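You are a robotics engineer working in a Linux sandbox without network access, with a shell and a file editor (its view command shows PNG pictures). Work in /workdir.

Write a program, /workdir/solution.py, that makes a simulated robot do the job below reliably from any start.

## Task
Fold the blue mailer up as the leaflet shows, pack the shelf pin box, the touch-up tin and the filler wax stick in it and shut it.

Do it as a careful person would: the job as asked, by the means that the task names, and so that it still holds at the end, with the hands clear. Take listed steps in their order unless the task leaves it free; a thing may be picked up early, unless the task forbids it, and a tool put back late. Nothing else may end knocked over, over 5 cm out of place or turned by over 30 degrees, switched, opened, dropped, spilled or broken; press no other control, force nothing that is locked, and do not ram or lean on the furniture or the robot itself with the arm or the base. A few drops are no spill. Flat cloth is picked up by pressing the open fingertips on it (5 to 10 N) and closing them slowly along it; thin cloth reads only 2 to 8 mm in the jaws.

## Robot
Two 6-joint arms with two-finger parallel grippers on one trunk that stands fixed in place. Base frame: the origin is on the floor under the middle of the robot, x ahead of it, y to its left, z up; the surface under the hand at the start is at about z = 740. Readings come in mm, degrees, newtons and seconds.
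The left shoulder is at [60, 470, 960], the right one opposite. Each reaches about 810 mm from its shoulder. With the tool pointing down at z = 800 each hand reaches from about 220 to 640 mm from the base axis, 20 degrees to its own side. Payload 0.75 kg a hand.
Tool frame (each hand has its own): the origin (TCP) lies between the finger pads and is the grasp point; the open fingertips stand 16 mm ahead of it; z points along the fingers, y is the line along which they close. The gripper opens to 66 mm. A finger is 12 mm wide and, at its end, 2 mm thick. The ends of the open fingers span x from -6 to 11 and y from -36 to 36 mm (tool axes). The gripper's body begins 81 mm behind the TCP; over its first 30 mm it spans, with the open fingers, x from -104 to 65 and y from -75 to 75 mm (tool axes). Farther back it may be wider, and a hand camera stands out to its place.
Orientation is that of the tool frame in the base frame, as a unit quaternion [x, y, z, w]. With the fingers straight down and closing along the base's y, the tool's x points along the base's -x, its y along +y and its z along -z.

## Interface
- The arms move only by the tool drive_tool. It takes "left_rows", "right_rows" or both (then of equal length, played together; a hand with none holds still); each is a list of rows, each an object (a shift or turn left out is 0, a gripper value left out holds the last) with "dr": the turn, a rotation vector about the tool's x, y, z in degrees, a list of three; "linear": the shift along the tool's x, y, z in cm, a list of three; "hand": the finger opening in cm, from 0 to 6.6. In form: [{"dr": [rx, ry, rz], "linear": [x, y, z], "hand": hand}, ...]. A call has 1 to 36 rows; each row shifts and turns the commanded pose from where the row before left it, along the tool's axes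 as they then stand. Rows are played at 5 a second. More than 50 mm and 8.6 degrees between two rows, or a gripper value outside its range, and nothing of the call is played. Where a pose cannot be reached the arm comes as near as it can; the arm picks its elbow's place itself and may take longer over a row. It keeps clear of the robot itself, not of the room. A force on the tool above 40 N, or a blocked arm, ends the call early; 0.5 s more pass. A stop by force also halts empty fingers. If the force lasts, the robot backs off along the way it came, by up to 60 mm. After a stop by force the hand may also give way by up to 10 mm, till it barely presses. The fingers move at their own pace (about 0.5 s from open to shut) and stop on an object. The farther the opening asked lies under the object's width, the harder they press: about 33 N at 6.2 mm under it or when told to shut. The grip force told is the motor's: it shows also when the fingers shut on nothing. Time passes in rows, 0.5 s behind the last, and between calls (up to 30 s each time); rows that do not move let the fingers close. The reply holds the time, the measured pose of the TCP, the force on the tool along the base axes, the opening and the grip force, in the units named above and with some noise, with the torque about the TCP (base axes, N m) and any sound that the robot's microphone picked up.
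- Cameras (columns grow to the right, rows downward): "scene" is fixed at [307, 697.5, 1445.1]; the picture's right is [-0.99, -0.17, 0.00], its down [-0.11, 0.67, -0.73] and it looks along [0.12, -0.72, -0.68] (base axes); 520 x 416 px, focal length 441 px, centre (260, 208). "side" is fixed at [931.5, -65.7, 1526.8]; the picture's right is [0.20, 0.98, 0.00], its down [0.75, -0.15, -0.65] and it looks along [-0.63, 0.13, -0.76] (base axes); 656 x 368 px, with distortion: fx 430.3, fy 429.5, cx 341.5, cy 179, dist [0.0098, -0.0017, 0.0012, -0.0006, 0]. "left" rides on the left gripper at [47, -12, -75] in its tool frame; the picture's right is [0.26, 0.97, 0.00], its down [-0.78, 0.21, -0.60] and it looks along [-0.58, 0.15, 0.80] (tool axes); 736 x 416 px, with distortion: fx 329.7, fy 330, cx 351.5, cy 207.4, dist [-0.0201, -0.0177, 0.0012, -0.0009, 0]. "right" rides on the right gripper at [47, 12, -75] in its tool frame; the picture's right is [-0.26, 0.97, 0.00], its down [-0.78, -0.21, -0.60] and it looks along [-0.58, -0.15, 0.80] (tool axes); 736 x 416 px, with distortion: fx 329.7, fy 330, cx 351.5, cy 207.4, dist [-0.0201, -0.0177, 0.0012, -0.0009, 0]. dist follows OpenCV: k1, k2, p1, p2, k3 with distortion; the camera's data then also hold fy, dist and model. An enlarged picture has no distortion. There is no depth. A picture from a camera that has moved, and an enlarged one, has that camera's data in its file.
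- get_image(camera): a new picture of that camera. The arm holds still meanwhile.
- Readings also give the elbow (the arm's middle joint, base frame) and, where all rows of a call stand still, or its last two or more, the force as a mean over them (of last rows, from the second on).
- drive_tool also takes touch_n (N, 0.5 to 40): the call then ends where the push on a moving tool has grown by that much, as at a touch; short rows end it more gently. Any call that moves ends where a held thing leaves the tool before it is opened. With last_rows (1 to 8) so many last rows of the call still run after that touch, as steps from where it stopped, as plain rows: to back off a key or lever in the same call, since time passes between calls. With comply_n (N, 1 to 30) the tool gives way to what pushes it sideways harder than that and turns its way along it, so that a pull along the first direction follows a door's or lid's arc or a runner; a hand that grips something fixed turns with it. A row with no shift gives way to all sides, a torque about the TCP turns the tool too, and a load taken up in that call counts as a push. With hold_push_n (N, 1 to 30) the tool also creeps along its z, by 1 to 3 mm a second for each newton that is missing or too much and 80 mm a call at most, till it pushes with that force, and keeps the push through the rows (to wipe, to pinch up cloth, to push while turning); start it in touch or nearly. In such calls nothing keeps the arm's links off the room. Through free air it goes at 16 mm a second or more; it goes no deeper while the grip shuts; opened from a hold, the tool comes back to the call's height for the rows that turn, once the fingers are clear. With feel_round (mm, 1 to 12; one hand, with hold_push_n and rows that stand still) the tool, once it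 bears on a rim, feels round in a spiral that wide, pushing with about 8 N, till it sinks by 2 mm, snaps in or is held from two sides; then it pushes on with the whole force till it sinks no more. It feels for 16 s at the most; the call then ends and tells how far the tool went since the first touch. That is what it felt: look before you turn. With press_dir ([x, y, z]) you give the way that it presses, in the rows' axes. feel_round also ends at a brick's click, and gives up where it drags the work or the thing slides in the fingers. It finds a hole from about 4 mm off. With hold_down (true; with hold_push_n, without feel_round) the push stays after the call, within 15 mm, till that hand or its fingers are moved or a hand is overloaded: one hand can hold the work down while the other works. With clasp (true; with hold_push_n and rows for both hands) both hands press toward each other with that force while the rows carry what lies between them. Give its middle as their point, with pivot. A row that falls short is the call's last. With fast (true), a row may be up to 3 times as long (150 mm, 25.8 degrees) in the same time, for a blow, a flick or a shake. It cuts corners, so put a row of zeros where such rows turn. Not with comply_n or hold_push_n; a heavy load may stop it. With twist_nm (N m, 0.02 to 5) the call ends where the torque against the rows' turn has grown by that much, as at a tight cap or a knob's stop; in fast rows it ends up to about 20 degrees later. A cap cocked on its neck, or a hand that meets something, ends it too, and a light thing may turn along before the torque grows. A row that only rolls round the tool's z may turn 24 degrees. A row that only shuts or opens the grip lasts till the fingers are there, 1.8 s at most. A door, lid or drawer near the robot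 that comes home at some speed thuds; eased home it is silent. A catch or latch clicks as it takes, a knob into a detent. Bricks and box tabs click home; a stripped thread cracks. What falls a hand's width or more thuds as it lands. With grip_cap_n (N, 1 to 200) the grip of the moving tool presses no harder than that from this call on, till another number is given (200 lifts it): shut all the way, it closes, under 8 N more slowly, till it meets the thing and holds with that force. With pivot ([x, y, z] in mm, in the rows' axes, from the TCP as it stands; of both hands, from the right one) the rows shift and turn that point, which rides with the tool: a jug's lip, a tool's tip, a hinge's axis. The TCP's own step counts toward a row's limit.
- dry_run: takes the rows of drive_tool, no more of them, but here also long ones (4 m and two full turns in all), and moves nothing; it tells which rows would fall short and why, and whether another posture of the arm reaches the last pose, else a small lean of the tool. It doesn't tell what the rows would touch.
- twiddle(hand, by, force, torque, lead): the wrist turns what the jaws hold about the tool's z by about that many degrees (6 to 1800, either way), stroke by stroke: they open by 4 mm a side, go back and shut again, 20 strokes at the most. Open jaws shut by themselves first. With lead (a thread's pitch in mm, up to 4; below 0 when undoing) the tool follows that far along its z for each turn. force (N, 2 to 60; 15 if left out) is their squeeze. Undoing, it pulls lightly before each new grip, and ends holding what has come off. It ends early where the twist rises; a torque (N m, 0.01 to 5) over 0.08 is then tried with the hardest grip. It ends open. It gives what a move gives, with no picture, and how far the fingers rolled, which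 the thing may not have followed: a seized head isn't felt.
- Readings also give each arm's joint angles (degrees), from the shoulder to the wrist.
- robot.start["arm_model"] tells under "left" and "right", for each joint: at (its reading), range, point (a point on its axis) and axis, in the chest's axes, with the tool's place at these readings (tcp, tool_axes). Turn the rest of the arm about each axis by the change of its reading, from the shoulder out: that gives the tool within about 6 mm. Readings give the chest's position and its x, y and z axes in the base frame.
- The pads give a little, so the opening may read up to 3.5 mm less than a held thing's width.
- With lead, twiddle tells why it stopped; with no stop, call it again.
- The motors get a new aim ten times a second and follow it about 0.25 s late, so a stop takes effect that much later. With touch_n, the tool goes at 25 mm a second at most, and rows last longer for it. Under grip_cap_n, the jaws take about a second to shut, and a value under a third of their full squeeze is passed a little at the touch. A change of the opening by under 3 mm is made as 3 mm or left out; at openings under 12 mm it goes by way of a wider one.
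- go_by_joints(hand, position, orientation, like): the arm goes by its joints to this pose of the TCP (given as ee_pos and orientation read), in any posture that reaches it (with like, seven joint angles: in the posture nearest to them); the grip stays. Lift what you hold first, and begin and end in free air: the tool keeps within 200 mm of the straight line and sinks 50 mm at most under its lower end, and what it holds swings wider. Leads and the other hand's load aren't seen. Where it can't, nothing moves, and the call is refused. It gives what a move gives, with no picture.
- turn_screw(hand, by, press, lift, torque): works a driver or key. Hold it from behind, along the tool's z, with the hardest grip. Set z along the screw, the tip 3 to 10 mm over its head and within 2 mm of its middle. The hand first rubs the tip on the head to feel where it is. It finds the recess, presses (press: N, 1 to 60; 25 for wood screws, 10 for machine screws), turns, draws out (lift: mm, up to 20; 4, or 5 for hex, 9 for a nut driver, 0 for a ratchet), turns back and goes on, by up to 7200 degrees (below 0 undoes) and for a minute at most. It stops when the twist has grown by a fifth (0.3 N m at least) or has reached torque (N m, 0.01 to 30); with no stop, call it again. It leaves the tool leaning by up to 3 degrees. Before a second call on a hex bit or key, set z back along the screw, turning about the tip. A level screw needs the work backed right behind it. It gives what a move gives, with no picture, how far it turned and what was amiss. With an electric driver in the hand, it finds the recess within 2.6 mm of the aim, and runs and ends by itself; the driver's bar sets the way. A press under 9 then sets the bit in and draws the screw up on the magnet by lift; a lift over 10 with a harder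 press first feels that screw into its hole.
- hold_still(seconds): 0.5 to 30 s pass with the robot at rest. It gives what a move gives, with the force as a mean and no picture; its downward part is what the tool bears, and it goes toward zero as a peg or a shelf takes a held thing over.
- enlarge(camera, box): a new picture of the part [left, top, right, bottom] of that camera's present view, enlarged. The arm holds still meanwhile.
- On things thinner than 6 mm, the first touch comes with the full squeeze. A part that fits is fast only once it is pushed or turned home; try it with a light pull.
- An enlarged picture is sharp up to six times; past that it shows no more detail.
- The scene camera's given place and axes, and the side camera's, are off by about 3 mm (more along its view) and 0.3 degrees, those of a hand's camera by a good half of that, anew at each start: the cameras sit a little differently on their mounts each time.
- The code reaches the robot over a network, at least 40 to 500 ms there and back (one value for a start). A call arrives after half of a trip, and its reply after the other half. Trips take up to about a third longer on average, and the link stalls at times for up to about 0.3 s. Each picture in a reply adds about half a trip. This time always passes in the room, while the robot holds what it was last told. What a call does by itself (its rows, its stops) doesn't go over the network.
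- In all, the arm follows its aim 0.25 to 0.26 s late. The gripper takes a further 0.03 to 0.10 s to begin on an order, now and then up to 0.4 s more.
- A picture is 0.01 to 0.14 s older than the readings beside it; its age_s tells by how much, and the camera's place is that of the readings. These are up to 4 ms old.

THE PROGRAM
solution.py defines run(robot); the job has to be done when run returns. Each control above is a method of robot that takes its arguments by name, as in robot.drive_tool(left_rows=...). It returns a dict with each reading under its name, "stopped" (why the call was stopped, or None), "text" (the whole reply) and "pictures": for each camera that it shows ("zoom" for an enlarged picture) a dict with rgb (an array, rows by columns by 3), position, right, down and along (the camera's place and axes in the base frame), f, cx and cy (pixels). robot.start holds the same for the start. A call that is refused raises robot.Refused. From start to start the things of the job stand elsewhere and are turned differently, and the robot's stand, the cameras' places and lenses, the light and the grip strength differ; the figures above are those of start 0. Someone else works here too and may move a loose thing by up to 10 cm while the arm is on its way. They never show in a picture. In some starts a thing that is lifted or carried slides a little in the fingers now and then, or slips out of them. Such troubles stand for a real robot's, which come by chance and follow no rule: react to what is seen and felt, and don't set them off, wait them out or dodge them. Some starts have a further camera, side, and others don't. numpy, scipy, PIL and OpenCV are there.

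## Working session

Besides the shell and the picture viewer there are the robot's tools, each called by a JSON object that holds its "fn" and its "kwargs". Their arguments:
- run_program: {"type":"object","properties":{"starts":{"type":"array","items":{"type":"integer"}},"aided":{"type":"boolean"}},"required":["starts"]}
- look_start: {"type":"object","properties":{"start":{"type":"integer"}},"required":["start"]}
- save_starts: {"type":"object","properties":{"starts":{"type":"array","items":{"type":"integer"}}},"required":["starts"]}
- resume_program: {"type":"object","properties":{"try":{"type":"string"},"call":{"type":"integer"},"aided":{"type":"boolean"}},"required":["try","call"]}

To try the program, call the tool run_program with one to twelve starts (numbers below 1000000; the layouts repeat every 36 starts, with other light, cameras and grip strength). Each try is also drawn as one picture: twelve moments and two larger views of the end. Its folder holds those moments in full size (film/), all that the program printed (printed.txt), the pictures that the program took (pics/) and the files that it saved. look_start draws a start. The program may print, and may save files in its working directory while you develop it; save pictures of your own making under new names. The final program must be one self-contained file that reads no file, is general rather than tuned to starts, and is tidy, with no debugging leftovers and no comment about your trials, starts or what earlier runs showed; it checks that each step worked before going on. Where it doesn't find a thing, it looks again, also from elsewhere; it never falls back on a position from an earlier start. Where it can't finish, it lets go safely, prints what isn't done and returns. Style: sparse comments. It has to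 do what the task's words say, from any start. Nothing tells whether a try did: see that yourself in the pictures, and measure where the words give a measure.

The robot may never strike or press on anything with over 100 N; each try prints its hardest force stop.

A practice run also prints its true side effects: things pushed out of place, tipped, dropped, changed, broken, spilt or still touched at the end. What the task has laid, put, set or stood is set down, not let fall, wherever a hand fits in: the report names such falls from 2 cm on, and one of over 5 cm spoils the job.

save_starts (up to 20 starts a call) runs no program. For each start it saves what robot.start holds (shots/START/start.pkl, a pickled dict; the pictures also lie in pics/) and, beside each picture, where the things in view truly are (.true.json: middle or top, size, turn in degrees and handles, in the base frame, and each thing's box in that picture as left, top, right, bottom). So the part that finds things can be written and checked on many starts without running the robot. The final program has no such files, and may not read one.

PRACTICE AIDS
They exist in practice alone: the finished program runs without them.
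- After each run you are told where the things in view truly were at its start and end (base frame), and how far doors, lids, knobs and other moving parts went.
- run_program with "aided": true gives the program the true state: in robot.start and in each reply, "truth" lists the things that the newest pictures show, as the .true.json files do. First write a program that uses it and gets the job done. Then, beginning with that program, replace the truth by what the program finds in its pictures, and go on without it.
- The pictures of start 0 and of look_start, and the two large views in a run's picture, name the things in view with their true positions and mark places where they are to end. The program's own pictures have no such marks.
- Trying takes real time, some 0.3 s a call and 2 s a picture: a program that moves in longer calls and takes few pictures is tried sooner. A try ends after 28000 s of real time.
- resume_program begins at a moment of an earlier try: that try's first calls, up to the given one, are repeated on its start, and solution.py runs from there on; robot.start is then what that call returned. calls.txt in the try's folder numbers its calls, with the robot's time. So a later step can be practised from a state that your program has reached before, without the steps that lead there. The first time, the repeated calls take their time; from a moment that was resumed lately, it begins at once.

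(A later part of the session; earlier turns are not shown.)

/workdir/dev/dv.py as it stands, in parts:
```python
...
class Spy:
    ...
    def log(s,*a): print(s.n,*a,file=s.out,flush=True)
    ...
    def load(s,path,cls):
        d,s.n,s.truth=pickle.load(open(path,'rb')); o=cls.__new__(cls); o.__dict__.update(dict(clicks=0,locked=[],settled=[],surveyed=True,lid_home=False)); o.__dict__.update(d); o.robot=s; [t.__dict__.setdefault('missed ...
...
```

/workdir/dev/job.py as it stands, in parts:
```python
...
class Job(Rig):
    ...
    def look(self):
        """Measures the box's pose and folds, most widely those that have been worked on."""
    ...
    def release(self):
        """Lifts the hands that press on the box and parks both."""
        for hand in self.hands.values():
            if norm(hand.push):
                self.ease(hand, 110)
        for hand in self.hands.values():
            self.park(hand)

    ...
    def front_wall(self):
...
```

```bash
cd /workdir; sed -n 560,1150p dev/job.py
```

```text
        self.call('hold_still', seconds=15)
        self.lid_home = self.where(hand, (8, hand.sign * hand.gap / 2, 16))[2] < 67
        self.robot.log('shut', self.where(hand, (8, hand.sign * hand.gap / 2, 16)), hand.force, self.robot.state())

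    def where(self, hand, tip):
        return apply(inv(self.origin()) @ hand.pose(), tip)

    def parked(self, hand):
        return strides(hand.pose(hand.aim), rest_pose(hand), 25, 8) == 1

    def park(self, hand):
        if not self.parked(hand):
            self.swing(hand, rest_pose(hand), OPEN)
            if hand.unsure:
                self.reset(hand)

    def survey(self, hand):
        s, sightings = hand.sign, []
        for azimuth, tilt, roll, u, v, height in [(70, 5, 0, 40, 30, 210), (40, 25, 0, 70, 20, 130),
                                                  (90, 30, 80, 0, 80, 150), (50, 10, 130, 20, 90, 200),
                                                  (100, 40, -80, 90, 70, 130), (30, 35, -130, 50, 90, 170),
                                                  (80, 15, -60, 110, 40, 190), (60, 45, 60, 20, 60, 110)]:
            R = lean(-s * azimuth, tilt, s * roll)
            sight = R @ [-0.5, 0.15 * s, 0.85]
            eye = self.at(u, s * v, 0) + sight * (height + 70) / sight[2]
            P = tip_at(R, eye, (47, -12 * s, -75))
            P[0, 3] = np.clip(P[0, 3], 260, 520)
            for _ in range(6):
                if hand.reaches(P):
                    break
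                P[1, 3] += 25 * s
            else:
                continue
            self.swing(hand, P)
            hand.learn_play()
            view = self.view(hand.name, self.at(0, 0, 0))
            information = locate_camera(view, self.box, (8, 0.05))
            if information is not None:
                sightings.append((view, information))
                calibrate(hand, sightings)
        self.park(hand)
        if len(sightings) < 3:
            raise Stuck('the %s camera does not see the blank' % hand.name)

    # ------------------------------------------------------------ finding and moving the things

    def peer(self, hand, target, height=270):
        """A view of a point from the hand's camera."""
        for beyond, tilt in product((0, 45, 90), (-22, -8, 8, 24, 40)):
            R = lean(hand.bearing(target), tilt)
            sight = R @ [-0.55, 0.14 * hand.sign, 0.82]
            P = tip_at(R, target + (beyond, 0, 0) + sight * height / sight[2], (47, -12 * hand.sign, -75))
            if P[0, 3] > 230 and hand.reaches(P):
                self.swing(hand, P, OPEN)
                return self.view(hand.name, target)

    def sight(self, thing, view, place, half, least=0.5, boxed=False):
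        """Where the view shows the thing, if it does."""
        if view is None:
            return None
        score, found = spot(view, thing, place, half, boxed)
        if score > least - 0.15 and half >= 100:
            score, found = spot(view, thing, found, 50)
        self.seen(view, thing, score, found)
        return found if score > least else None

    def guesses(self, thing, least):
        yield thing.place
        s, hand = SIGN[thing.side], self.hands[thing.side]
        for x, y in ((480, 310), (330, 380), (500, 130), (330, 130), (450, -150), (400, -380)):
            eyes, target = hand if y > 0 else self.other(hand), vec(x, s * y, TABLE)
            self.park(self.other(eyes))
            yield self.sight(thing, self.peer(eyes, target, 330), target, 210, least)
            for name in self.fixed:
                view = self.view(name, target + cuboid(-210, 210, -210, 210, 0, 20))
                yield self.sight(thing, view, target, 210, least)

    def find(self, thing):
        """Finds a thing on the table and gives the hand that can take it; after a failure, less is asked."""
        least = 0.5 - 0.04 * min(self.tried[thing.name], 2)
        for guess in self.guesses(thing, least - 0.05):
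            if guess is not None:
                hand = self.left if guess[1] > -60 * SIGN[thing.side] else self.right
                self.park(self.other(hand))
                thing.place = self.sight(thing, self.peer(hand, guess[:3]), guess, 120, least)
                if thing.place is not None:
                    return hand
        self.again(thing.name)
        raise Stuck('the %s is not found' % thing.name)

    def clear(self, P, gap, thing=None, margin=3):
        """Whether the gripper keeps off the table, the bench, the box and the other things."""
        F = BLANK.frames(self.box, self.angles)
        points = [apply(M, X) for M, X in zip(F, BLANK.grid)]
        points += [t.corners() for t in self.things if t is not thing and t.place is not None]
        points = apply(inv(P), np.vstack(points))
        for k, X in enumerate(gripper_parts(gap)):
            sides, Y = ConvexHull(X).equations, apply(P, X)
            if (points @ sides[:, :3].T + sides[:, 3]).max(1).min() < margin:
                return False
            if Y[:, 2].min() < TABLE + (0 if k < 2 else 12) or Y[:, 0].min() < 182 and Y[:, 2].min() < 843:
                return False
        return True

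    def grasps(self, hand, thing, near, pitches, rolls=(0,)):
        """Ways to take a thing, close to a pose if one is given: its frame, and the tool's pose in that frame."""
        gap = min(OPEN, thing.width + 24)
        yaws = thing.place[3] + vec(0, 180)
        if thing.round:
            yaws = hand.bearing(thing.place) + vec(0, 30, -30, 60, -60, 90, -90)
        for pitch, roll in sorted(product(pitches, rolls), key=lambda p: abs(p[0]) + 3 * abs(p[1])):
            grasp = tip_at(rot([1, 0, 0], roll) @ lean(0, pitch), [0.1 * pitch, 0, 7 + 0.03 * pitch])
            for yaw in yaws:
                M = placed([*thing.place[:3], yaw])
                if near is not None and strides(near, M @ grasp, 40, 25) > 1:
                    continue
                if hand.reaches(raised(M @ grasp, 90), M @ grasp) and self.clear(M @ grasp, gap, thing):
                    yield M, grasp

    def passable(self, hand, poses):
        return hand.reaches(*[blend(A, B, t) for A, B in zip(poses, poses[1:]) for t in (0, 0.25, 0.5, 0.75, 1)])

    def way_in(self, hand, thing, near=None):
        """The tool's way from the thing to its place in the box."""
        u, v, yaw = thing.berth
        for turn in (0,) if thing.round else (0, 180):
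            for M, grasp in self.grasps(hand, thing, near, thing.pitches):
                end, side = [self.origin() @ placed([u, v, 3, yaw + turn]) @ grasp for v in (v, 200 * hand.sign)]
                start = M @ grasp
                low = [raised(start, 30), raised(side, 27), raised(side, 78)]
                beside = hand.sign * apply(inv(self.origin()), M[:3, 3])[1] >= 200
                way = [start, *(low if beside else [raised(start, 180), raised(end, 180)]), raised(end, 78), end]
                if self.passable(hand, way):
                    return way

    def way_aside(self, hand, thing, near=None):
        """The tool's way from the thing to a free place on the hand's side."""
        others = [t.place for t in self.things if t is not thing and t.place is not None]
        spots = [vec(x, y * hand.sign, TABLE) for x, y in ((430, 420), (340, 420), (430, 490), (340, 490), (510, 420))]
        spots = [p for p in spots if all(norm(p - other[:3]) > 100 for other in others)]
        for M, grasp in self.grasps(hand, thing, near, (0, 8, 16, 24, 32, 40, 48), (0, 7, -7, 14, -14)):
            for p, turn in product(spots, (0, 30, -30, 60, -60, 90, -90)):
                place = vec(*p, place_of(M)[3] + turn)
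                start, end = M @ grasp, placed(place) @ grasp
                height = 30 if self.angle('front') < 10 or hand.sign * M[1, 3] > 200 else 180
                way = [start, raised(start, height), raised(end, height), end]
                if not self.in_the_way(thing, place, 12) and self.passable(hand, way) and self.clear(end, OPEN, thing):
                    return way

    def hover(self, hand, thing, P):
        """A pose short of the grasp P from which the hand's camera sees the thing."""
        poses = [P @ frame(np.eye(3), [15, 0, -75])] + [raised(P, 75) @ frame(np.eye(3), [x, 0, 0]) for x in (40, 15)]
        return next((H for H in poses if hand.reaches(H) and self.clear(H, OPEN, thing)), raised(P, 75))

    def take(self, hand, thing, plan):
        """Grips the thing where a last look shows it, and gives the planned way."""
        gap = min(OPEN, thing.width + 24)
        for _ in range(3):
            way, before = plan(hand, thing), thing.place
            if way is None:
                raise Stuck('the %s is out of reach' % thing.name)
            hover = self.hover(hand, thing, way[0])
            self.swing(hand, raised(hover, 70) if hand.reaches(raised(hover, 70)) else hover, OPEN)
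            self.move(hand, hover)
            seen = self.sight(thing, self.view(hand.name, before[:3]), before, 50)
            if seen is not None:
                thing.place = seen
            elif norm(before[:2] - thing.missed) > 8:
                thing.missed = before[:2]
                raise Stuck('the %s is no longer seen' % thing.name)
            way = plan(hand, thing, way[0])
            if way:
                break
        else:
            raise Stuck('the %s does not lie still' % thing.name)
        self.move(hand, raised(way[0], 28), raised(way[0], 12), grip=gap, speed=16)
        self.move(hand, raised(way[0], 5), way[0], speed=5)
        self.robot.log('down', hand.pose()[:3, 3] - way[0][:3, 3], hand.force)
        if hand.pose()[2, 3] > way[0][2, 3] + 5:
            raise Stuck('the fingers have landed on something')
        self.move(hand, *[way[0]] * 7, grip=0, grip_cap_n=9)
        self.robot.log('grip', hand.gap)
        if not self.holds(hand, thing):
            raise Stuck('the %s is not in the fingers' % thing.name)
        return way

    def drag(self, hand, thing, goal):
        """Draws a thing along under the shut fingertips."""
        for tilt, turn in product((0, 15, 35, 50), (0, 35, 70)):
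            R = lean(hand.bearing(thing.place) + turn * hand.sign, tilt)
            A, B = [tip_at(R, p[:3] + thing.height * UP, lowest_tip(R, 0)) for p in (thing.place, goal)]
            if hand.reaches(raised(A, 90), A, B, raised(B, 90)) and self.clear(raised(A, 4), 0, thing):
                break
        else:
            raise Stuck('the %s is out of reach' % thing.name)
        down, along = -5 * UP, 3 * unit((B - A)[:3, 3])
        self.swing(hand, raised(A, 90), 0)
        self.move(hand, raised(A, 10), speed=15)
        self.move(hand, A, A, B, B, push=[NONE, down, down + along, down + along], speed=5)
        self.robot.log('dragged', hand.pose()[:3, 3] - B[:3, 3], hand.force)
        self.ease(hand, 90)
        thing.place = vec(*goal[:3], thing.place[3])

    def holds(self, hand, thing):
        return -4.5 < hand.gap - thing.width < 3

    def move_aside(self, hand, thing):
        if self.way_aside(hand, thing):
            self.carry(hand, thing, self.way_aside)
        else:
            self.drag(hand, thing, thing.place[:3] + 80 * unit(vec(430, 400 * hand.sign, TABLE) - thing.place[:3]))

    def carry(self, hand, thing, plan):
        way = self.take(hand, thing, plan)
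        held, end = inv(way[0]) @ placed(thing.place), way[-1]
        try:
            self.move(hand, raised(way[0], 8), *way[1:-1], speed=25, carrying=True)
            if not self.holds(hand, thing):
                raise Stuck('the %s has slipped out' % thing.name)
            view, expected = self.view(hand.name, end[:3, 3]), place_of(hand.pose() @ held)
            view.hidden[:] = 0
            seen = self.sight(thing, view, expected, 50, 0.45)
            if seen is not None:
                along = unit(end[:3, 1] * [1, 1, 0]) @ rot(UP, 90)
                slide = np.clip((seen - expected)[:3] @ along, -20, 20) * along
                self.robot.log('slide', slide)
                end = shifted(end, np.r_[-slide, NONE])
            self.move(hand, raised(end, (way[-2] - end)[2, 3]), raised(end, 20), speed=10, carrying=True)
            self.move(hand, raised(end, -1), speed=4, carrying=True)
        except Stuck:
            self.put_back(hand, thing, way)
            raise
        self.robot.log('set', hand.pose()[:3, 3] - end[:3, 3], hand.force, hand.gap)
        thing.place = place_of(way[-1] @ held)
        self.open_over(hand, thing, end)

    def open_over(self, hand, thing, P):
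        self.move(hand, *[P] * 3, grip=thing.width + 5, grip_cap_n=200)
        self.move(hand, raised(P, 25), raised(P, 100), speed=15)

    def put_back(self, hand, thing, way):
        self.call('hold_still', seconds=1)
        if self.holds(hand, thing):
            P = hand.pose()
            height = max(P[2, 3], way[-2][2, 3])
            self.move(hand, raised(P, height - P[2, 3]), raised(way[0], height - way[0][2, 3]), raised(way[0], 12))
            self.move(hand, way[0], speed=4)
            self.open_over(hand, thing, way[0])

    def let_go(self):
        """Gets both hands clear from wherever a step has left them."""
        for hand in sorted(self.hands.values(), key=lambda hand: norm(hand.push)):
            if self.parked(hand):
                continue
            P, gap = hand.pose(hand.aim), min(OPEN, hand.gap + 12)
            back = P @ frame(np.eye(3), [0, 0, -85])
            for way in ([back, raised(back, 60)], [back], [raised(P, 120)], [raised(P, 50)]):
                try:
                    self.move(hand, P, P, *way, grip=gap, speed=14, grip_cap_n=200)
                    break
                except Stuck:
                    P = hand.pose(hand.aim)
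            self.reset(hand)
            with suppress(Stuck):
                self.park(hand)

    # ------------------------------------------------------------ making room

    def slide_path(self, turning=True):
        goal = self.box + 1.08 * (HOME - self.box) * (1, 1, 1, turning)
        via = vec(min(self.box[0], 340) if abs(self.box[3]) > 5 else goal[0], *goal[1:])
        return [*np.linspace(self.box, via, 7), goal]

    def in_the_way(self, thing, place, spare=0):
        """Whether the thing would lie where the blank will slide or the hands will work."""
        u, v, _ = apply(inv(placed(HOME)), thing.corners(place)).T
        for u0, u1, v0, v1 in ((-140, 65, -345, 345), (65, 240, -165, 275), (240, 300, -100, 100)):
            if u.max() > u0 - spare and u.min() < u1 + spare and v.max() > v0 - spare and v.min() < v1 + spare:
                return True
        flat = np.vstack(BLANK.grid)
        swept = np.vstack([apply(placed(p), flat) for p in self.slide_path()])
        x, y, _ = abs(apply(inv(placed(place)), swept)).T - spare
        return bool(np.any((x < thing.length / 2 + 22) & (y < thing.width / 2 + 22)))

    def make_room(self):
        for thing in self.things:
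            if thing.place is None or self.in_the_way(thing, thing.place):
                self.move_aside(self.find(thing), thing)
                self.find(thing)
                self.release()

    def fingertip_path(self, hand, path, spots):
        for (u, v), tilt, turn in product(spots, (8, 16, 24, 32, 40), (0, -35, -70)):
            points = [apply(placed(p), [u, v * hand.sign, 3]) for p in path]
            poses = [tip_at(lean(hand.bearing(p) + turn * hand.sign, tilt), p, (8, 0, 16)) for p in points]
            if min(p[0] for p in points) > 265 and hand.reaches(raised(poses[0], 60), *poses):
                if self.clear(raised(poses[0], 12), 4, margin=9):
                    return poses

    def slide(self):
        """Slides the flat blank under the fingertips to where both hands reach all of it."""
        paths = {hand: self.fingertip_path(hand, self.slide_path(), ((-5, 130), (85, 112), (165, 100), (0, 190)))
                 for hand in self.hands.values()}
        if not all(paths.values()):
            hand = self.left if self.box[1] > 0 else self.right
            paths = {hand: self.fingertip_path(hand, self.slide_path(False), ((45, 0), (45, 60), (100, 60)))}
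            if not paths[hand]:
                raise Stuck('the blank is out of reach')
        for hand, poses in paths.items():
            self.swing(hand, raised(poses[0], 60), 4)
            self.move(hand, raised(poses[0], 10))
            self.move(hand, poses[0], poses[0], push=[NONE, -9 * UP], speed=4)
        tracks = {hand: [] for hand in paths}
        for hand, poses in paths.items():
            q = hand.aim
            for k, (A, B) in enumerate(zip(poses, poses[1:])):
                m = max(strides(p[k], p[k + 1], 9, 3) for p in paths.values())
                way = (B - A)[:3, 3] / max(norm((B - A)[:3, 3]), 1)
                for t in np.arange(1, m + 1) / m:
                    q = hand.joints(blend(A, B, t), q)
                    tracks[hand].append((q, 3.5 * way - 9 * UP, 4))
            tracks[hand].append((q, -9 * UP, 4))
        self.play(tracks)
        self.box = HOME.copy() if len(paths) > 1 else vec(*HOME[:3], self.box[3])
        self.release()

    def carry_tray(self, hand):
        self.swing(hand, self.astride(hand, 110), 30)
        self.move(hand, self.astride(hand, 38), speed=15)
        self.move(hand, *[self.astride(hand, 38)] * 4, grip=0, grip_cap_n=200)
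        self.box = HOME.copy()
        self.move(hand, *[self.astride(hand, 38)] * 2, speed=8)
        self.move(hand, *[self.astride(hand, w) for w in (38, 38, 38, 110)], grip=26)

    def release(self):
        """Lifts the hands that press on the box and parks both."""
        for hand in self.hands.values():
            if norm(hand.push):
                self.ease(hand, 110)
        for hand in self.hands.values():
            self.park(hand)

    def centre(self, slack):
        """Brings the box back to where both hands reach all of it; after a failure, less is asked."""
        for _ in range(4):
            x, y, _, yaw = (self.box - HOME) / (slack + 0.4 * min(self.tried['centre'], 2))
            half_rolled = not self.locked and max(self.angle(name + ' outer') for name in HANDS) >= 10
            if half_rolled or -6 < x < 10 and abs(y) < 9 and abs(yaw) < 3.5:
                return
            self.again('centre')
            self.release()
            if self.locked:
                self.carry_tray(self.hands[self.locked[0]])
            else:
                self.make_room()
                self.slide()
            self.release()
            self.tried['centre'] = 0
            self.look()

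    # ------------------------------------------------------------ the steps, each with its check

    def again(self, name):
        """How often this has been tried before."""
        self.tried[name] += 1
        return self.tried[name] - 1

    def bent(self, name, least, slack):
        return self.angle(name) > least - slack * self.tried[name]

    def prepare(self):
        for thing in self.things:
            self.find(thing)
        self.make_room()

    def prepared(self):
        return all(thing.place is not None and not self.in_the_way(thing, thing.place) for thing in self.things)

    def front_wall(self):
        if self.angle('front') < 8:
            self.expect({'front': 15})
            tried = self.again('crack front')
            self.crack_front(min(14 + 2 * tried, 19), (1.5, -1.5, 4)[tried % 3])
        else:
            self.expect({'front': 92, 'left front ear': -30, 'right front ear': -30})
            self.hold_floor(self.right, 62, -50, lean(90, 35))
            self.push_front(min(156 + 5 * self.again('front'), 163))

    def back_wall(self):
        if self.angle('back') < 20 and self.angle('left wing') < 9:
            self.expect({'left wing': 20, 'back': 0, 'lid': 0})
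            return self.crack_wing(min(13 + 1.5 * self.again('crack wing'), 17))
        self.hold_floor(self.right, -22, -10, lean(180, 0))
        if self.angle('back') < 28:
            self.expect({'back': 44, 'lid': 1, 'left wing': 20})
            self.lift_lid()
            self.park(self.left)
            self.look()
        if self.angle('back') > 24:
            self.expect({'back': 88, 'lid': -52, 'left wing': 15, 'left back ear': -30, 'right back ear': -30})
            self.fold_back(min(156 + 5 * self.again('back'), 163))

    def open_ears(self, hand):
        names = {end: '%s %s ear' % (hand.name, wall) for end, wall in WALLS.items()}
        return {end: name for end, name in names.items() if not self.bent(name, 80, 3)}

    def ears_in(self, hand):
        return not self.open_ears(hand)

    def ears(self, hand):
        ears = self.open_ears(hand)
        self.expect({**{wall: self.angle(wall) - 6 for wall in WALLS.values()}, **dict.fromkeys(ears.values(), 90)})
        self.hold_floor(self.other(hand), -15, -40 * hand.sign, lean(180, 0), grip=36)
        for end, name in ears.items():
            self.fold_ear(hand, end, min(150 + 6 * self.again(name), 162))

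    def side(self, hand):
        return vec(*[self.angle(hand.name + part) for part in SIDE])

    def side_locked(self, hand):
        """A side wall is locked when it stands square and its tabs have clicked; it is then taken as fixed."""
        outer, top, inner = self.side(hand)
        looks_so = abs(top - 90) < 10 and abs(inner - 90) < 10 and self.tried[hand.name + ' tabs'] > 2
        if abs(outer - 90) > 9 or not (self.clicks >= 2 or looks_so):
            return False
        self.locked.append(hand.name)
        self.settled += [BLANK.index[hand.name + part] for part in SIDE + (' front ear', ' back ear')]
        self.angles[self.settled], self.clicks = 90, 0
        return True

    def side_wall(self, hand):
        holder, names = self.other(hand), [hand.name + part for part in SIDE]
        self.hold_box(holder)
        if not self.locked and self.angle(names[0]) < 25:
            leaning = {end: wall for end, wall in WALLS.items() if self.angle(wall) < 85 - 2 * self.tried[end]}
            for end, wall in leaning.items():
                self.again(end)
                self.expect({wall: 86, '%s %s ear' % (hand.name, wall): 90})
                self.right_wall(hand, end)
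            if leaning:
                return
        if self.side(hand) @ (2, 1, 1) < 7:
            self.expect(dict(zip(names, (0, 10, 0))))
            self.crack_side(hand, min(10 + 1.5 * self.again(names[1]), 14))
            self.park(hand)
            self.look()
        if self.side(hand) @ (2, 1, 1) < 7:
            return
        self.expect({**dict.fromkeys(names, 90), 'front': 89, 'back': 89})
        if self.side(hand)[0] < 75 or sum(self.side(hand)) < 240:
            self.clicks = 0
            self.roll_side(hand)
        else:
            self.swing(hand, self.astride(hand, 110, 84), 40)
            self.move(hand, self.astride(hand, 12, 84), speed=10)
        self.again(hand.name + ' tabs')
        self.seat_tabs(hand)
        self.ease(holder, 110)
        self.park(holder)
        self.press_rim(hand)

    def tuck(self):
        self.expect({'tuck': 59, 'lid': self.angle('lid')})
        self.hold_middle(self.left)
        self.bend_tuck(self.right, 108 + 6 * self.again('tuck'))

    def wing(self, hand):
        name = hand.name + ' wing'
        self.hold_middle(self.other(hand))
        if self.angle(name) < 35:
            self.expect({name: 56, 'lid': self.angle('lid')})
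            self.bend_wing(hand)
            self.park(hand)
            self.look()
        if self.angle(name) >= 35:
            self.expect({name: 90, 'lid': self.angle('lid')})
            self.squeeze_wing(hand, min(154 + 5 * self.again(name), 165))

    def inside(self, thing):
        if thing.place is None:
            return False
        u, v, _ = apply(inv(self.origin()), thing.place[:3])
        return abs(u) < 50 and abs(v) < 82

    def packed(self, thing):
        if self.inside(thing):
            hand, middle = self.hands[thing.side], vec(*self.at(0, thing.berth[1], 3), self.box[3])
            self.park(self.other(hand))
            thing.place = self.sight(thing, self.peer(hand, middle[:3]), middle, 70, 0.38, boxed=True)
        return self.inside(thing)

    def pack(self, thing):
        hand = self.find(thing)
        if hand.name == thing.side and self.way_in(hand, thing):
            self.carry(hand, thing, self.way_in)
        else:
            self.move_aside(hand, thing)

    def excess(self, thing):
        """How far a packed thing lies out towards where the tuck and the wings will come down."""
        outline = thing.corners(vec(*thing.place[:3], self.box[3]) if thing.round else None)
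        u, v, _ = apply(inv(self.origin()), outline).T
        return vec(min(u.min() + 46, 0), min(v.min() + 76.5, 0) + max(v.max() - 76.5, 0), 0)

    def all_stowed(self):
        stowed = [self.packed(thing) and not self.excess(thing).any() for thing in self.things]
        return all(stowed) or self.tried['stow'] > 2 and all(map(self.inside, self.things))

    def stow(self):
        self.again('stow')
        for thing in self.things:
            self.release()
            if not self.inside(thing):
                self.pack(thing)
            elif self.excess(thing).any():
                shift = self.excess(thing) + 7 * np.sign(self.excess(thing))
                hand = self.left if thing.berth[1] > 0 else self.right
                self.drag(hand, thing, thing.place[:3] - self.origin()[:3, :3] @ shift)

    def shut(self):
        """Shuts the lid; if it has stayed half open, it is first opened again."""
        self.release()
        self.expect({'lid': 90, 'tuck': 90, 'left wing': 90, 'right wing': 90})
        if self.angle('lid') > 68:
            self.swing(self.left, raised(self.lid_pose(self.left, 180, 76, 0, OPEN)[0], 70), OPEN)
            return self.press_lid(self.left)
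        self.hold_rim(self.right)
        if self.angle('lid') > 15:
            self.expect({'lid': -20, 'tuck': self.angle('tuck')})
            self.open_lid(self.left)
        else:
            self.close_lid(self.left)

    def is_shut(self):
        return self.lid_home and self.angle('lid') > 76 and self.angle('tuck') > 70

    def plan(self):
        """The steps in their order: what each is called, its check, and what is done while the check fails."""
        steps = [('finding the mailer', lambda: self.surveyed, self.locate),
                 ('making room', self.prepared, self.prepare),
                 ('folding up the front wall', partial(self.bent, 'front', 88, 4), self.front_wall),
                 ('folding up the back wall', partial(self.bent, 'back', 88, 4), self.back_wall)]
        steps += [('folding in the %s ears' % name, partial(self.ears_in, hand), partial(self.ears, hand))
                  for name, hand in self.hands.items()]
        steps += [('locking the %s side wall' % name, partial(self.side_locked, hand), partial(self.side_wall, hand))
                  for name, hand in self.hands.items()]
        steps += [('bending the tuck', partial(self.bent, 'tuck', 50, 1), self.tuck)]
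        steps += [('bending the %s wing' % name, partial(self.bent, name + ' wing', 86.5, 1), partial(self.wing, hand))
                  for name, hand in reversed(self.hands.items())]
        steps += [('packing the ' + thing.name, partial(self.packed, thing), partial(self.pack, thing))
                  for thing in self.things]
        return steps + [('checking that the things lie clear of the flaps', self.all_stowed, self.stow),
                        ('shutting the lid', self.is_shut, self.shut)]

    def finish(self, check, work):
        """Repeats a step's work, with a look after each try, till its check holds."""
        slack = 1
        for left in range(TRIES, -1, -1):
            self.checkpoint()
            try:
                if check():
                    return True
                if not left:
                    break
                if self.done > 1 and self.angle('lid') < (-35 if self.locked else 20):
                    self.centre(slack)
                work()
                self.release()
            except Stuck as trouble:
                self.robot.log('STUCK', trouble)
                print('Trouble:', trouble)
                slack = max(0.6 * slack, 0.4) if 'reach' in str(trouble) else 1
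                self.let_go()
            if self.surveyed:
                with suppress(Stuck):
                    self.look()
        return False

    def run(self):
        plan = self.plan()
        while self.done < len(plan):
            self.robot.log('==', plan[self.done][0])
            if not self.finish(*plan[self.done][1:]):
                print('Not done:', ', '.join(name for name, *_ in plan[self.done:]))
                break
            self.done += 1
        self.let_go()


def run(robot):
    Job(robot).run()
```

```bash
cd /workdir; grep -n "OFF\|landed\|pinched\|STUCK" runs/094_start76/printed.txt | head -50; sed -n 150,175p runs/094_start76/calls.txt | cut -c1-250; cat dev/res.sh; cat dev/first.sh; cat dev/whole.sh; cat dev/dv.py
```

```text
150 307.6 s drive_tool
151 309.2 s drive_tool
152 311.2 s drive_tool
153 314.4 s drive_tool
154 318.2 s drive_tool
155 318.2 s enlarge
156 318.4 s enlarge
157 318.5 s enlarge
158 318.6 s enlarge
159 323.7 s drive_tool
160 325.5 s drive_tool
161 327.4 s drive_tool
162 329.0 s drive_tool
163 332.0 s drive_tool
164 335.7 s drive_tool
165 339.5 s drive_tool
166 339.6 s enlarge
167 339.7 s enlarge
168 339.8 s enlarge
169 339.9 s enlarge
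170 345.3 s drive_tool
171 346.5 s drive_tool
172 348.1 s drive_tool
173 351.2 s drive_tool
174 352.4 s drive_tool
175 353.8 s drive_tool
#!/bin/bash
# dev/res.sh runs/xxx/sNNN.st [python lines before run]
cat > /workdir/solution.py <<F
import sys; sys.path.insert(0,'/workdir/dev')
from dv import *
from job import *
def run(robot):
    spy=Spy(robot); j=spy.load('$(ls /workdir/runs/$1*/s$2.st)',Job)
    $3
    j.run()
F
#!/bin/bash
# only the first N steps, logged
cat > /workdir/solution.py <<F
import sys; sys.path.insert(0,'/workdir/dev')
from dv import *
from job import *
def run(robot):
    Job.plan=lambda s,f=Job.plan: f(s)[:$1]
    Job(Spy(robot)).run()
F
#!/bin/bash
cat > /workdir/solution.py <<F
import sys; sys.path.insert(0,'/workdir/dev')
from dv import *
from job import *
def run(robot):
    Job(Spy(robot)).run()
F
import pickle, os, time
from PIL import Image
from rig import *
import fitcam
np.set_printoptions(precision=1,suppress=True,linewidth=200)
KEY=lambda n:{'front wall':'front','back wall':'back','tuck flap':'tuck'}.get(n,n.replace(' wall top',' top').replace(' wall','').replace('lid wing','wing'))
SH=[''.join(w[0] for w in n.split()) if ' ' in n else n for n in BLANK.names]
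class Spy:
    def __init__(s,robot):
        s.r=robot; s.start=robot.start; s.Refused=robot.Refused; s.n=0; s.truth={}; s.fresh=set(); s.k=0; s.out=open('log.txt','a'); s.note(robot.start); s.t=0
    def note(s,r):
        if r.get('truth'):
            s.fresh=set()
            for t in r['truth']: k=KEY(t['name'].replace('blue mailer ','')); s.truth[k]=t; s.fresh.add(k)
    def log(s,*a): print(s.n,*a,file=s.out,flush=True)
    def __getattr__(s,f):
        def call(**kw):
            s.n+=1
            try: r=getattr(s.r,f)(**kw)
            except Exception as e: s.log('REFUSED',f,str(e)[:300]); raise
            s.note(r); s.t=r.get('t',s.t)
            ex={k:v for k,v in r.items() if not any(x in k for x in ('ee_pos','orientation','force','torque','finger_gap','joint','elbow','chest','pictures','truth','text','stopped','taken','times;','stops so far')) and k!='t'}
            if ex or r['stopped']: s.log('NOTE',f,r['stopped'],ex)
            return r
        return call
    def state(s):
        m=s.truth.get('blue mailer')
        if not m: return ''
        return f"T {m['centre'][0]:.0f},{m['centre'][1]:.0f},{m['yaw']+90:.0f} "+(f"tilt{m['tilt']} " if m['tilt'] else '')+' '.join(f"{h}={s.truth[n]['now']:.0f}{'' if n in s.fresh else '?'}" for h,n in zip(SH,BLANK.names) if n in s.fresh and abs(s.truth[n]['now'])>2 and abs(s.truth[n]['now']-90)>2)
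    def save(s,name,obj):
        r=obj.robot; obj.robot=None
        if obj.done:
            for v in obj.cameras.values(): v.rgb=v.blue=v.hue=v.slope=v.hidden=None
        pickle.dump((obj.__dict__,s.n,s.truth),open(name+'.st','wb')); obj.robot=r
    def load(s,path,cls):
        d,s.n,s.truth=pickle.load(open(path,'rb')); o=cls.__new__(cls); o.__dict__.update(dict(clicks=0,locked=[],settled=[],surveyed=True,lid_home=False)); o.__dict__.update(d); o.robot=s; [t.__dict__.setdefault('missed',np.inf) for t in o.things]; return o
    def img(s,rgb,name):
        s.k+=1; Image.fromarray(np.asarray(rgb).astype(np.uint8)).save(f'p{s.k:03d}_{s.n}_{name}.png')
def angs(a): return ' '.join(f'{h}={x:.0f}' for h,x in zip(SH,a) if abs(x)>0.7)
def true_box(j):
    m=j.robot.truth['blue mailer']; return vec(m['centre'][0],m['centre'][1],740,m['yaw']+90)
def snap(j,name='z',cams=None,r=130,c=(30,0,50)):
    for cam in cams or j.fixed:
        v=j.view(cam,j.at(*c)+cuboid(-r,r,-r,r,-r/2,r/2))
        if v: j.robot.img(v.rgb,name+'_'+cam)
def where(j,h,tip):
    return apply(inv(j.origin()),apply(h.pose(),tip))
FAKE=[]
def true_angles(j):
    return np.array([j.robot.truth[n]['now'] if n in j.robot.truth else 0. for n in BLANK.names])
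import job
job.Job.snap=lambda j,*a,**k: None if FAKE else snap(j,*a,**k)
job.TRIES=5
def _checkpoint(j):
    if not FAKE and getattr(j.robot,'last',None)!=j.robot.n: j.robot.last=j.robot.n; j.robot.save(f's{j.robot.n}',j)
job.Job.checkpoint=_checkpoint
def _looked(j,views,fit,expected):
    s=j.robot; s.k+=1; txt=''
    if 'blue mailer' in s.truth:
        tb=true_box(j); ta=true_angles(j); e=j.box-tb
        txt=f'err {e[[0,1,3]]} '+' '.join(f"!{h}:{t:.0f}" for h,n,a,t in zip(SH,BLANK.names,j.angles,ta) if n in s.fresh and abs(a-t)>3.5)
    s.log('LOOK',f'v{s.k}',j.box[[0,1,3]],f'{fit.share:.2f}',' '.join(f'{SH[i]}={j.angles[i]:.0f}' for i in sorted(expected)),txt)
    pickle.dump(dict(box=j.box,angles=j.angles,expected=expected,truth=dict(s.truth),fresh=set(s.fresh),views=[pack_view(v) for v in views]),open(f'v{s.k:03d}.pkl','wb'))
job.Job.looked=_looked
def _seen(j,view,thing,score,place):
    if view is None or FAKE: return
    t=j.robot.truth.get(thing.name); s=j.robot; e=''
    if t and place is not None: e=f"err {place[:2]-t['centre'][:2]} {(place[3]-t['yaw']+90)%180-90 if thing.length!=thing.width else 0:.0f}"+('' if thing.name in s.fresh else '?')
    s.k+=1; s.log('see',f'i{s.k}',thing.name[:5],view.name,round(float(score),2),place if place is None else place[[0,1,3]].round(),e)
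    pickle.dump(dict(thing=thing.name,truth=t,place=place,views=[pack_view(view)]),open(f'i{s.k:03d}.pkl','wb'))
job.Job.seen=_seen
def pack_view(v): return dict(name=v.name,pose=v.pose,f=v.f,centre=v.centre,dist=v.dist,rgb=np.clip(v.rgb,0,255).astype(np.uint8),hidden=v.hidden)
def unpack_view(d):
    v=View(dict(right=[1,0,0],down=[0,1,0],along=[0,0,1],position=[0,0,0],f=1,cx=0,cy=0,rgb=d['rgb'][:8,:8]))
    v.__dict__.update(d); v.rgb=d['rgb'].astype(np.float32); v.size=vec(*v.rgb.shape[1::-1])
    red,green,blue=np.moveaxis(v.rgb,2,0); v.blue=blue-red; v.hue=v.blue/(red+green+blue+30); v.slope=np.gradient(v.blue)[::-1]
    return v
```

```bash
cd /workdir; grep -c OFF runs/0[6-9]*/printed.txt 2>/dev/null | grep -v ":0" ; grep -h OFF runs/0[6-9]*/printed.txt | head -60
```

```text
(no output)
```

```bash
cd /workdir; ls runs/094_start76; grep -v " see " runs/094_start76/log.txt | tail -45 | cut -c1-220; echo; grep -c OFF runs/0[6-9]*/log.txt | grep -v ":0"; grep -h OFF runs/0[6-9]*/log.txt | head -80
```

```text
calls.txt
film
film.png
i002.pkl
i003.pkl
i004.pkl
i005.pkl
i006.pkl
i007.pkl
i008.pkl
i009.pkl
i010.pkl
i011.pkl
i012.pkl
i013.pkl
i014.pkl
i015.pkl
i016.pkl
log.txt
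pics
printed.txt
s0.st
s106.st
s147.st
s158.st
s169.st
s222.st
s260.st
s53.st
solution.py
v001.pkl
v017.pkl
v018.pkl
v019.pkl
v020.pkl
v021.pkl
v022.pkl
v023.pkl
v024.pkl
v025.pkl
121 LOOK v18 [368.4   9.4   3.7] 0.91  err [ 0.4  2.4 -0.3] 
136 LOOK v19 [361.    0.3   0.5] 0.91  err [ 0.   2.3 -0.5] 
139 landed 1.5 -0.5 0.2 [-108.1    1.7   -0.9] [ 1.4  0.  27.6]
140 pinched 57.6 [-48.8   1.2   1.3] [-106.4    1.9   -0.9] [-8.   7.  23.2]
147 LOOK v20 [358.    0.3   0.4] 0.90 front=1 err [-0.   2.3  0.4] 
150 landed -1.5 -3.5 -1.0 [-108.7   -2.5   -0.9] [ 2.9  0.4 29.2]
151 pinched 54.2 [-50.3  -2.7   1.5] [-104.5   -1.5   -0.8] [-6.4  2.5 26.9]
158 LOOK v21 [357.4   0.5   0.5] 0.91 front=1 err [0.4 2.5 0.5] 
161 landed 4 2 -1.2 [-107.8    2.8   -1. ] [ 3.7 -3.6 28.4]
162 pinched 57.5 [-49.1   1.9   1.4] [-106.5    2.7   -0.8] [-5.8  2.1 29.7]
165 OFF left [-6.5 15.5 15. ]
169 LOOK v22 [365.  -10.5   5.5] 0.90 front=10 err [-0.   2.5 -0.5] 
170 OFF left [  0.9 -11.8  32. ]
179 OFF left [-6.5 14.8 13.9]
184 LOOK v23 [357.1   1.1   2.4] 0.90  err [0.1 2.1 0.4] 
188 OFF left [ 0.7 -9.9 37.4]
191 crease 134 156 [-4.9  4.4  2. ] T 358,-1,2 front=10
193 crease 136 158.5 [-4.   3.3  2.1] T 358,-1,2 front=10
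195 crease 138 161.0 [-4.1  4.2  2.2] T 358,-1,2 front=10
197 crease 139 163.5 [-3.   3.3  1.6] T 358,-1,2 front=10
199 crease 141 166.0 [-2.9  3.5  3.1] T 358,-1,2 front=10
201 crease 142 168.5 [-2.7  3.3  2.5] T 358,-1,2 front=10
203 crease 143 171.0 [-2.5  2.2  2.7] T 358,-1,2 front=10
205 crease 145 173.5 [-3.1  3.1  2.5] T 358,-1,2 front=10
207 crease 146 176.0 [-2.4  2.9  2.1] T 358,-1,2 front=10
209 crease 149 178.5 [-2.4  1.5  2.9] T 358,-1,2 front=10
211 crease 150 181.0 [-2.   2.9  1.5] T 358,-1,2 front=10
213 crease 150 183.5 [-1.5  1.3  1.7] T 358,-1,2 front=10
217 OFF left [-6.  16.2 13.6]
222 LOOK v24 [357.9   2.4   2.3] 0.90 front=10 lfe=-0 rfe=-0 err [-0.1  2.4  0.3] 
226 OFF left [  0.9 -10.6  37.9]
229 crease 138 161 [-3.3  3.   1.6] T 358,1,2 front=10
231 crease 139 163.5 [-3.1  3.5  1.6] T 358,1,2 front=10
233 crease 141 166.0 [-3.9  3.6  1.9] T 359,1,2 front=10
235 crease 142 168.5 [-3.6  2.7  3. ] T 359,1,2 front=10
237 crease 143 171.0 [-1.9  2.3  1.5] T 359,1,2 front=10
239 crease 145 173.5 [-2.3  2.5  2.9] T 359,1,2 front=10
241 crease 146 176.0 [-2.3  2.   1.7] T 359,1,2 front=10
243 crease 149 178.5 [-0.8  1.7  2.1] T 359,1,2 front=10
245 crease 150 181.0 [-2.8  2.7  2.5] T 359,1,2 front=10
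247 crease 150 183.5 [-0.7  1.4  2.3] T 359,1,2 front=10
249 crease 151 186.0 [-1.1  1.1  1.1] T 359,1,2 front=10
251 crease 151 188.5 [ 0.7 -0.4  0.7] T 359,1,2 front=10
255 OFF left [-6.  15.9 13.9]
260 LOOK v25 [359.1   4.4   2.4] 0.90 front=10 lfe=-0 rfe=-0 err [0.1 2.4 0.4] 

runs/067_start40/log.txt:1
runs/067_start41/log.txt:3
runs/082_start57/log.txt:1
runs/092_start117/log.txt:1
runs/094_start117/log.txt:1
runs/094_start76/log.txt:7
320 OFF left [ 2.  -1.2 11.2]
313 OFF left [ 1.7 -1.8 11.5]
364 OFF right [ 2.6  1.6 11.2]
367 OFF right [-1.3 -5.6  6. ]
665 OFF right [-4.7 -3.1 -5.9]
33 OFF right [-2.4 -3.6 -7.1]
33 OFF right [-2.7 -3.2 -7.5]
165 OFF left [-6.5 15.5 15. ]
170 OFF left [  0.9 -11.8  32. ]
179 OFF left [-6.5 14.8 13.9]
188 OFF left [ 0.7 -9.9 37.4]
217 OFF left [-6.  16.2 13.6]
226 OFF left [  0.9 -10.6  37.9]
255 OFF left [-6.  15.9 13.9]
```

```bash
cd /workdir; cat > solution.py <<'F'
import sys; sys.path.insert(0,'/workdir/dev')
from dv import *
from job import *
def run(robot):
    spy=Spy(robot); j=spy.load('/workdir/runs/094_start76/s158.st',Job)
    real=j.call
    def call(name,**kw):
        r=real(name,**kw)
        if name=='drive_tool':
            spy.log('ROWS',len(kw.get('left_rows',[])),[ (np.round(x['linear'],1).tolist(),np.round(x['dr'],1).tolist(),x.get('hand')) for x in kw.get('left_rows',[])] if 162<spy.n<165 else '')
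            spy.log('TEXT',' | '.join(l for l in r['text'].split('\n') if not l.startswith(('right','chest','truth')))[:900])
            spy.log('CMD',j.left.command[:3,3],j.left.reading[:3,3], j.left.command[:3,3]-j.left.reading[:3,3])
        return r
    j.call=call
    j.front_wall(); j.release(); j.look()
F
```

```text
(no output)
```

{"fn": "resume_program", "kwargs": {"try": "094_start76", "call": 158, "aided": true}}

```text
start 76: the program ran to its end; ended at 337 s after 11 calls; force stops 0; side effects: none; picture: runs/095_start76/film.png
truly, at the start (base frame, mm): blue mailer middle [379.0, 103.0, 741.0], turned -68.0 degrees; shelf pin box middle [404.0, 366.0, 749.0], turned -74.0 degrees; blue mailer inside top [383.0, 105.0, 743.0], turned -68.0 degrees; touch-up tin middle [622.0, 330.0, 749.0], turned -76.0 degrees; filler wax stick middle [465.0, -165.0, 748.0], turned -4.0 degrees; blue mailer right front ear middle [344.0, -33.0, 741.0], turned to -0.0 degrees (shut 90.0, open 0.0); blue mailer front wall middle [301.0, 72.0, 741.0], turned to 0.0 degrees (shut 90.0, open 0.0); blue mailer right outer wall middle [425.0, -12.0, 741.0], turned to -0.0 degrees (shut 90.0, open 0.0); blue mailer right wall top middle [438.0, -43.0, 741.0], turned to 0.0 degrees (shut 90.0, open 0.0); blue mailer left front ear middle [259.0, 178.0, 741.0], turned to -0.0 degrees (shut 90.0, open 0.0); blue mailer right inner wall middle [450.0, -74.0, 741.0], turned to 0.0 degrees (shut 90.0, open 0.0); blue mailer left inner wall middle [308.0, 280.0, 741.0], turned to 0.0 degrees (shut 90.0, open 0.0); blue mailer left back ear middle [414.0, 240.0, 741.0], turned to 0.0 degrees (shut 90.0, open 0.0); blue mailer left lid wing middle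 [496.0, 262.0, 741.0], turned to 0.0 degrees (shut 90.0, open 0.0); blue mailer left wall top middle [320.0, 249.0, 741.0], turned to 0.0 degrees (shut 90.0, open 0.0); blue mailer right back ear middle [498.0, 29.0, 741.0], turned to 0.0 degrees (shut 90.0, open 0.0)
truly, at the end (base frame, mm): blue mailer middle [368.0, -1.0, 742.0], turned -87.0 degrees; shelf pin box middle [429.0, 417.0, 749.0], turned -75.0 degrees; blue mailer inside top [372.0, -1.0, 743.0], turned -87.0 degrees; touch-up tin middle [622.0, 330.0, 749.0], turned -76.0 degrees; filler wax stick middle [431.0, -422.0, 748.0], turned -3.0 degrees; blue mailer left inner wall middle [358.0, 190.0, 743.0], turned to -0.3 degrees (shut 90.0, open 0.0); blue mailer right inner wall middle [378.0, -192.0, 742.0], turned to 0.0 degrees (shut 90.0, open 0.0); blue mailer left wall top middle [360.0, 157.0, 742.0], turned to -0.2 degrees (shut 90.0, open 0.0); blue mailer left front ear middle [280.0, 108.0, 749.0], turned to -0.0 degrees (shut 90.0, open 0.0); blue mailer right front ear middle [292.0, -119.0, 749.0], turned to -0.0 degrees (shut 90.0, open 0.0); blue mailer right wall top middle [377.0, -159.0, 742.0], turned to 0.4 degrees (shut 90.0, open 0.0); blue mailer left outer wall middle [362.0, 123.0, 742.0], turned to 0.8 degrees (shut 90.0, open 0.0)
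truly, parts that move: blue mailer right front ear turns from 90 (shut) to 0 (open) degrees: -0 at the start, -0 to -0 on the way, -0 at the end; blue mailer front wall turns from 90 (shut) to 0 (open) degrees: 0 at the start, 0 to 42.8 on the way, 15.9 at the end; blue mailer right outer wall turns from 90 (shut) to 0 (open) degrees: -0 at the start, -0 to 0.1 on the way, 0 at the end; blue mailer right wall top turns from 90 (shut) to 0 (open) degrees: 0 at the start, 0 to 0.4 on the way, 0.4 at the end; blue mailer left front ear turns from 90 (shut) to 0 (open) degrees: -0 at the start, -0 to -0 on the way, -0 at the end; blue mailer right inner wall turns from 90 (shut) to 0 (open) degrees: 0 at the start, 0 to 0 on the way, 0 at the end; blue mailer left inner wall turns from 90 (shut) to 0 (open) degrees: 0 at the start, -0.3 to 0 on the way, -0.3 at the end; blue mailer left back ear turns from 90 (shut) to 0 (open) degrees: 0 at the start, 0 to 0 on the way, -0 at the end
```

```bash
cd /workdir; cat runs/095_start76/log.txt | cut -c1-700
```

```text
159 ROWS 15 
159 TEXT t: 322.2 | left_ee_pos: [286.2, 4.4, 849.2] | left_orientation: [0.679, 0.698, -0.16, 0.163] | left_wrist_force: [1.0, -1.4, 2.5] | left_ft_torque: [0.13, 0.07, -0.07] | left_finger_gap: 66.0 | left_gripper_force: 0.1 | left_joint angles: [59.2, 27.6, 0.0, 97.0, 23.0, 34.3, -46.0] | left_elbow: [158.1, 305.1, 1197.9] | left joints allow a turn about the tool's z of: [130.0, -220.0]
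159 CMD [283.9   3.4 850.1] [286.2   4.4 849.2] [-2.3 -1.   0.9]
160 ROWS 6 
160 TEXT t: 324.0 | left_ee_pos: [287.2, 3.1, 771.2] | left_orientation: [0.676, 0.7, -0.161, 0.167] | left_wrist_force: [0.8, -1.7, 3.3] | left_ft_torque: [0.07, 0.09, -0.09] | left_finger_gap: 66.0 | left_gripper_force: 0.1 | left_joint angles: [59.3, 37.0, 0.0, 98.4, 32.1, 24.0, -56.0] | left_elbow: [177.0, 274.0, 1163.9] | left joints allow a turn about the tool's z of: [120.0, -230.0]
160 CMD [285.6   1.9 773.3] [287.2   3.1 771.2] [-1.6 -1.2  2.1]
161 ROWS 7 
161 TEXT t: 326.0 | left_ee_pos: [286.3, 4.4, 760.0] | left_orientation: [0.671, 0.704, -0.163, 0.163] | left_wrist_force: [3.7, -2.0, 32.3] | left_ft_torque: [0.17, 0.91, -0.42] | left_finger_gap: 65.8 | left_gripper_force: 0.0 | left_joint angles: [59.2, 38.4, 0.0, 98.6, 34.4, 23.0, -57.6] | left_elbow: [179.0, 269.7, 1158.0] | left joints allow a turn about the tool's z of: [60.0, -220.0]
161 CMD [273.5  22.5 728.8] [286.3   4.4 760. ] [-12.8  18.1 -31.2]
161 landed 4 2 -1.9 [-107.6    2.1   -0.8] [ 3.7 -2.  32.3]
162 ROWS 5 
162 TEXT t: 327.6 | left_ee_pos: [282.4, 4.0, 759.8] | left_orientation: [0.68, 0.697, -0.162, 0.159] | left_wrist_force: [-7.1, -0.3, 25.4] | left_mean force: [-6.65, 0.14, 24.89] | left_ft_torque: [-0.08, -0.5, 0.2] | left_finger_gap: 55.9 | left_gripper_force: 12.9 | left_joint angles: [59.5, 38.4, 0.0, 98.5, 33.8, 23.6, -58.0] | left_elbow: [178.2, 269.0, 1157.9] | left joints allow a turn about the tool's z of: [70.0, -230.0]
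162 CMD [279.   22.5 730.2] [282.4   4.  759.8] [ -3.4  18.5 -29.6]
162 pinched 55.9 [-50.7   1.6   1.3] [-106.5    2.6   -0.9] [-7.1 -0.3 25.4]
163 ROWS 7 [([-0.3, 0.2, -0.2], [5.8, -0.4, -3.4], None), ([-0.3, 0.3, -0.3], [5.4, -0.2, -2.3], None), ([-0.3, 0.3, -0.3], [5.3, -0.1, -2.3], None), ([-0.2, 0.3, -0.4], [5.3, -0.0, -2.8], None), ([-0.2, 0.2, -0.4], [5.2, 0.1, -2.4], None), ([-0.2, 0.2, -0.4], [5.2, 0.1, -2.4], None), ([-0.2, 0.2, -0.4], [5.2, 0.1, -2.4], None)]
163 TEXT t: 329.6 | left_ee_pos: [298.7, 0.4, 781.9] | left_orientation: [0.587, 0.695, -0.405, -0.094] | left_wrist_force: [-11.3, 3.6, 26.3] | left_ft_torque: [-0.15, -0.52, -0.14] | left_finger_gap: 47.8 | left_gripper_force: 14.7 | left_joint angles: [46.5, 54.3, 0.0, 71.1, 52.0, 72.2, -58.9] | left_elbow: [251.9, 268.0, 1086.0] | left joints allow a turn about the tool's z of: [110.0, -230.0]
163 CMD [304.1  17.3 751.2] [298.7   0.4 781.9] [  5.4  16.9 -30.7]
164 ROWS 13 [([-1.2, -0.8, -1.1], [-0.5, -1.4, 1.5], 4.5475), ([-1.2, -0.9, -1.1], [-0.2, -1.5, 1.1], 4.8950000000000005), ([-1.2, -0.9, -1.1], [-0.1, -1.5, 1.1], 5.2425), ([-1.2, -0.9, -1.0], [-0.1, -1.4, 1.1], 5.59), ([0.3, -1.0, 0.4], [-2.7, 0.6, 1.6], 5.89), ([0.2, -0.4, 0.4], [-3.8, 0.0, 1.8], 6.0675), ([0.2, -0.4, 0.4], [-3.8, 0.0, 1.8], 6.245), ([0.2, -0.4, 0.4], [-3.8, 0.1, 1.8], 6.422499999999999), ([0.2, -0.5, 0.3], [-3.8, 0.1, 1.8], 6.6), ([0.1, -0.2, 0.0], [-4.4, 0.1, 1.7], None), ([0.1, -0.2, 0.0], [-4.5, 0.1, 2.1], None), ([0.1, -0.2, -0.0], [-4.5, 0.1, 2.1], None), ([0.1, -0.2, -0.0], [-4.5, 0.2, 2.1], None)]
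164 TEXT t: 332.7 | left_ee_pos: [275.8, 2.6, 794.3] | left_orientation: [0.67, 0.703, -0.182, 0.153] | left_wrist_force: [4.5, -7.8, -3.2] | left_ft_torque: [0.02, 0.13, -0.03] | left_finger_gap: 64.4 | left_gripper_force: 0.0 | left_joint angles: [59.5, 33.8, 0.0, 99.2, 33.5, 27.8, -55.0] | left_elbow: [170.0, 283.0, 1176.0] | left joints allow a turn about the tool's z of: [120.0, -230.0]
164 CMD [277.2  -3.2 815.9] [275.8   2.6 794.3] [ 1.4 -5.8 21.6]
165 ROWS 16 
165 TEXT t: 336.5 | left_ee_pos: [286.0, 297.2, 1143.3] | left_orientation: [0.606, 0.793, 0.013, -0.059] | left_wrist_force: [-0.5, -0.6, -3.9] | left_ft_torque: [-0.13, -0.13, -0.02] | left_finger_gap: 64.4 | left_gripper_force: 0.0 | left_joint angles: [38.4, -7.9, 0.0, 83.2, -1.6, 111.5, -36.9] | left_elbow: [74.2, 458.9, 1265.1] | left joints allow a turn about the tool's z of: [130.0, -210.0]
165 CMD [ 280.5  301.  1155.1] [ 286.   297.2 1143.3] [-5.5  3.8 11.8]
169 LOOK v1 [368.4   1.7   3.1] 0.92 front=16 err [0.4 2.7 0.1] 
```

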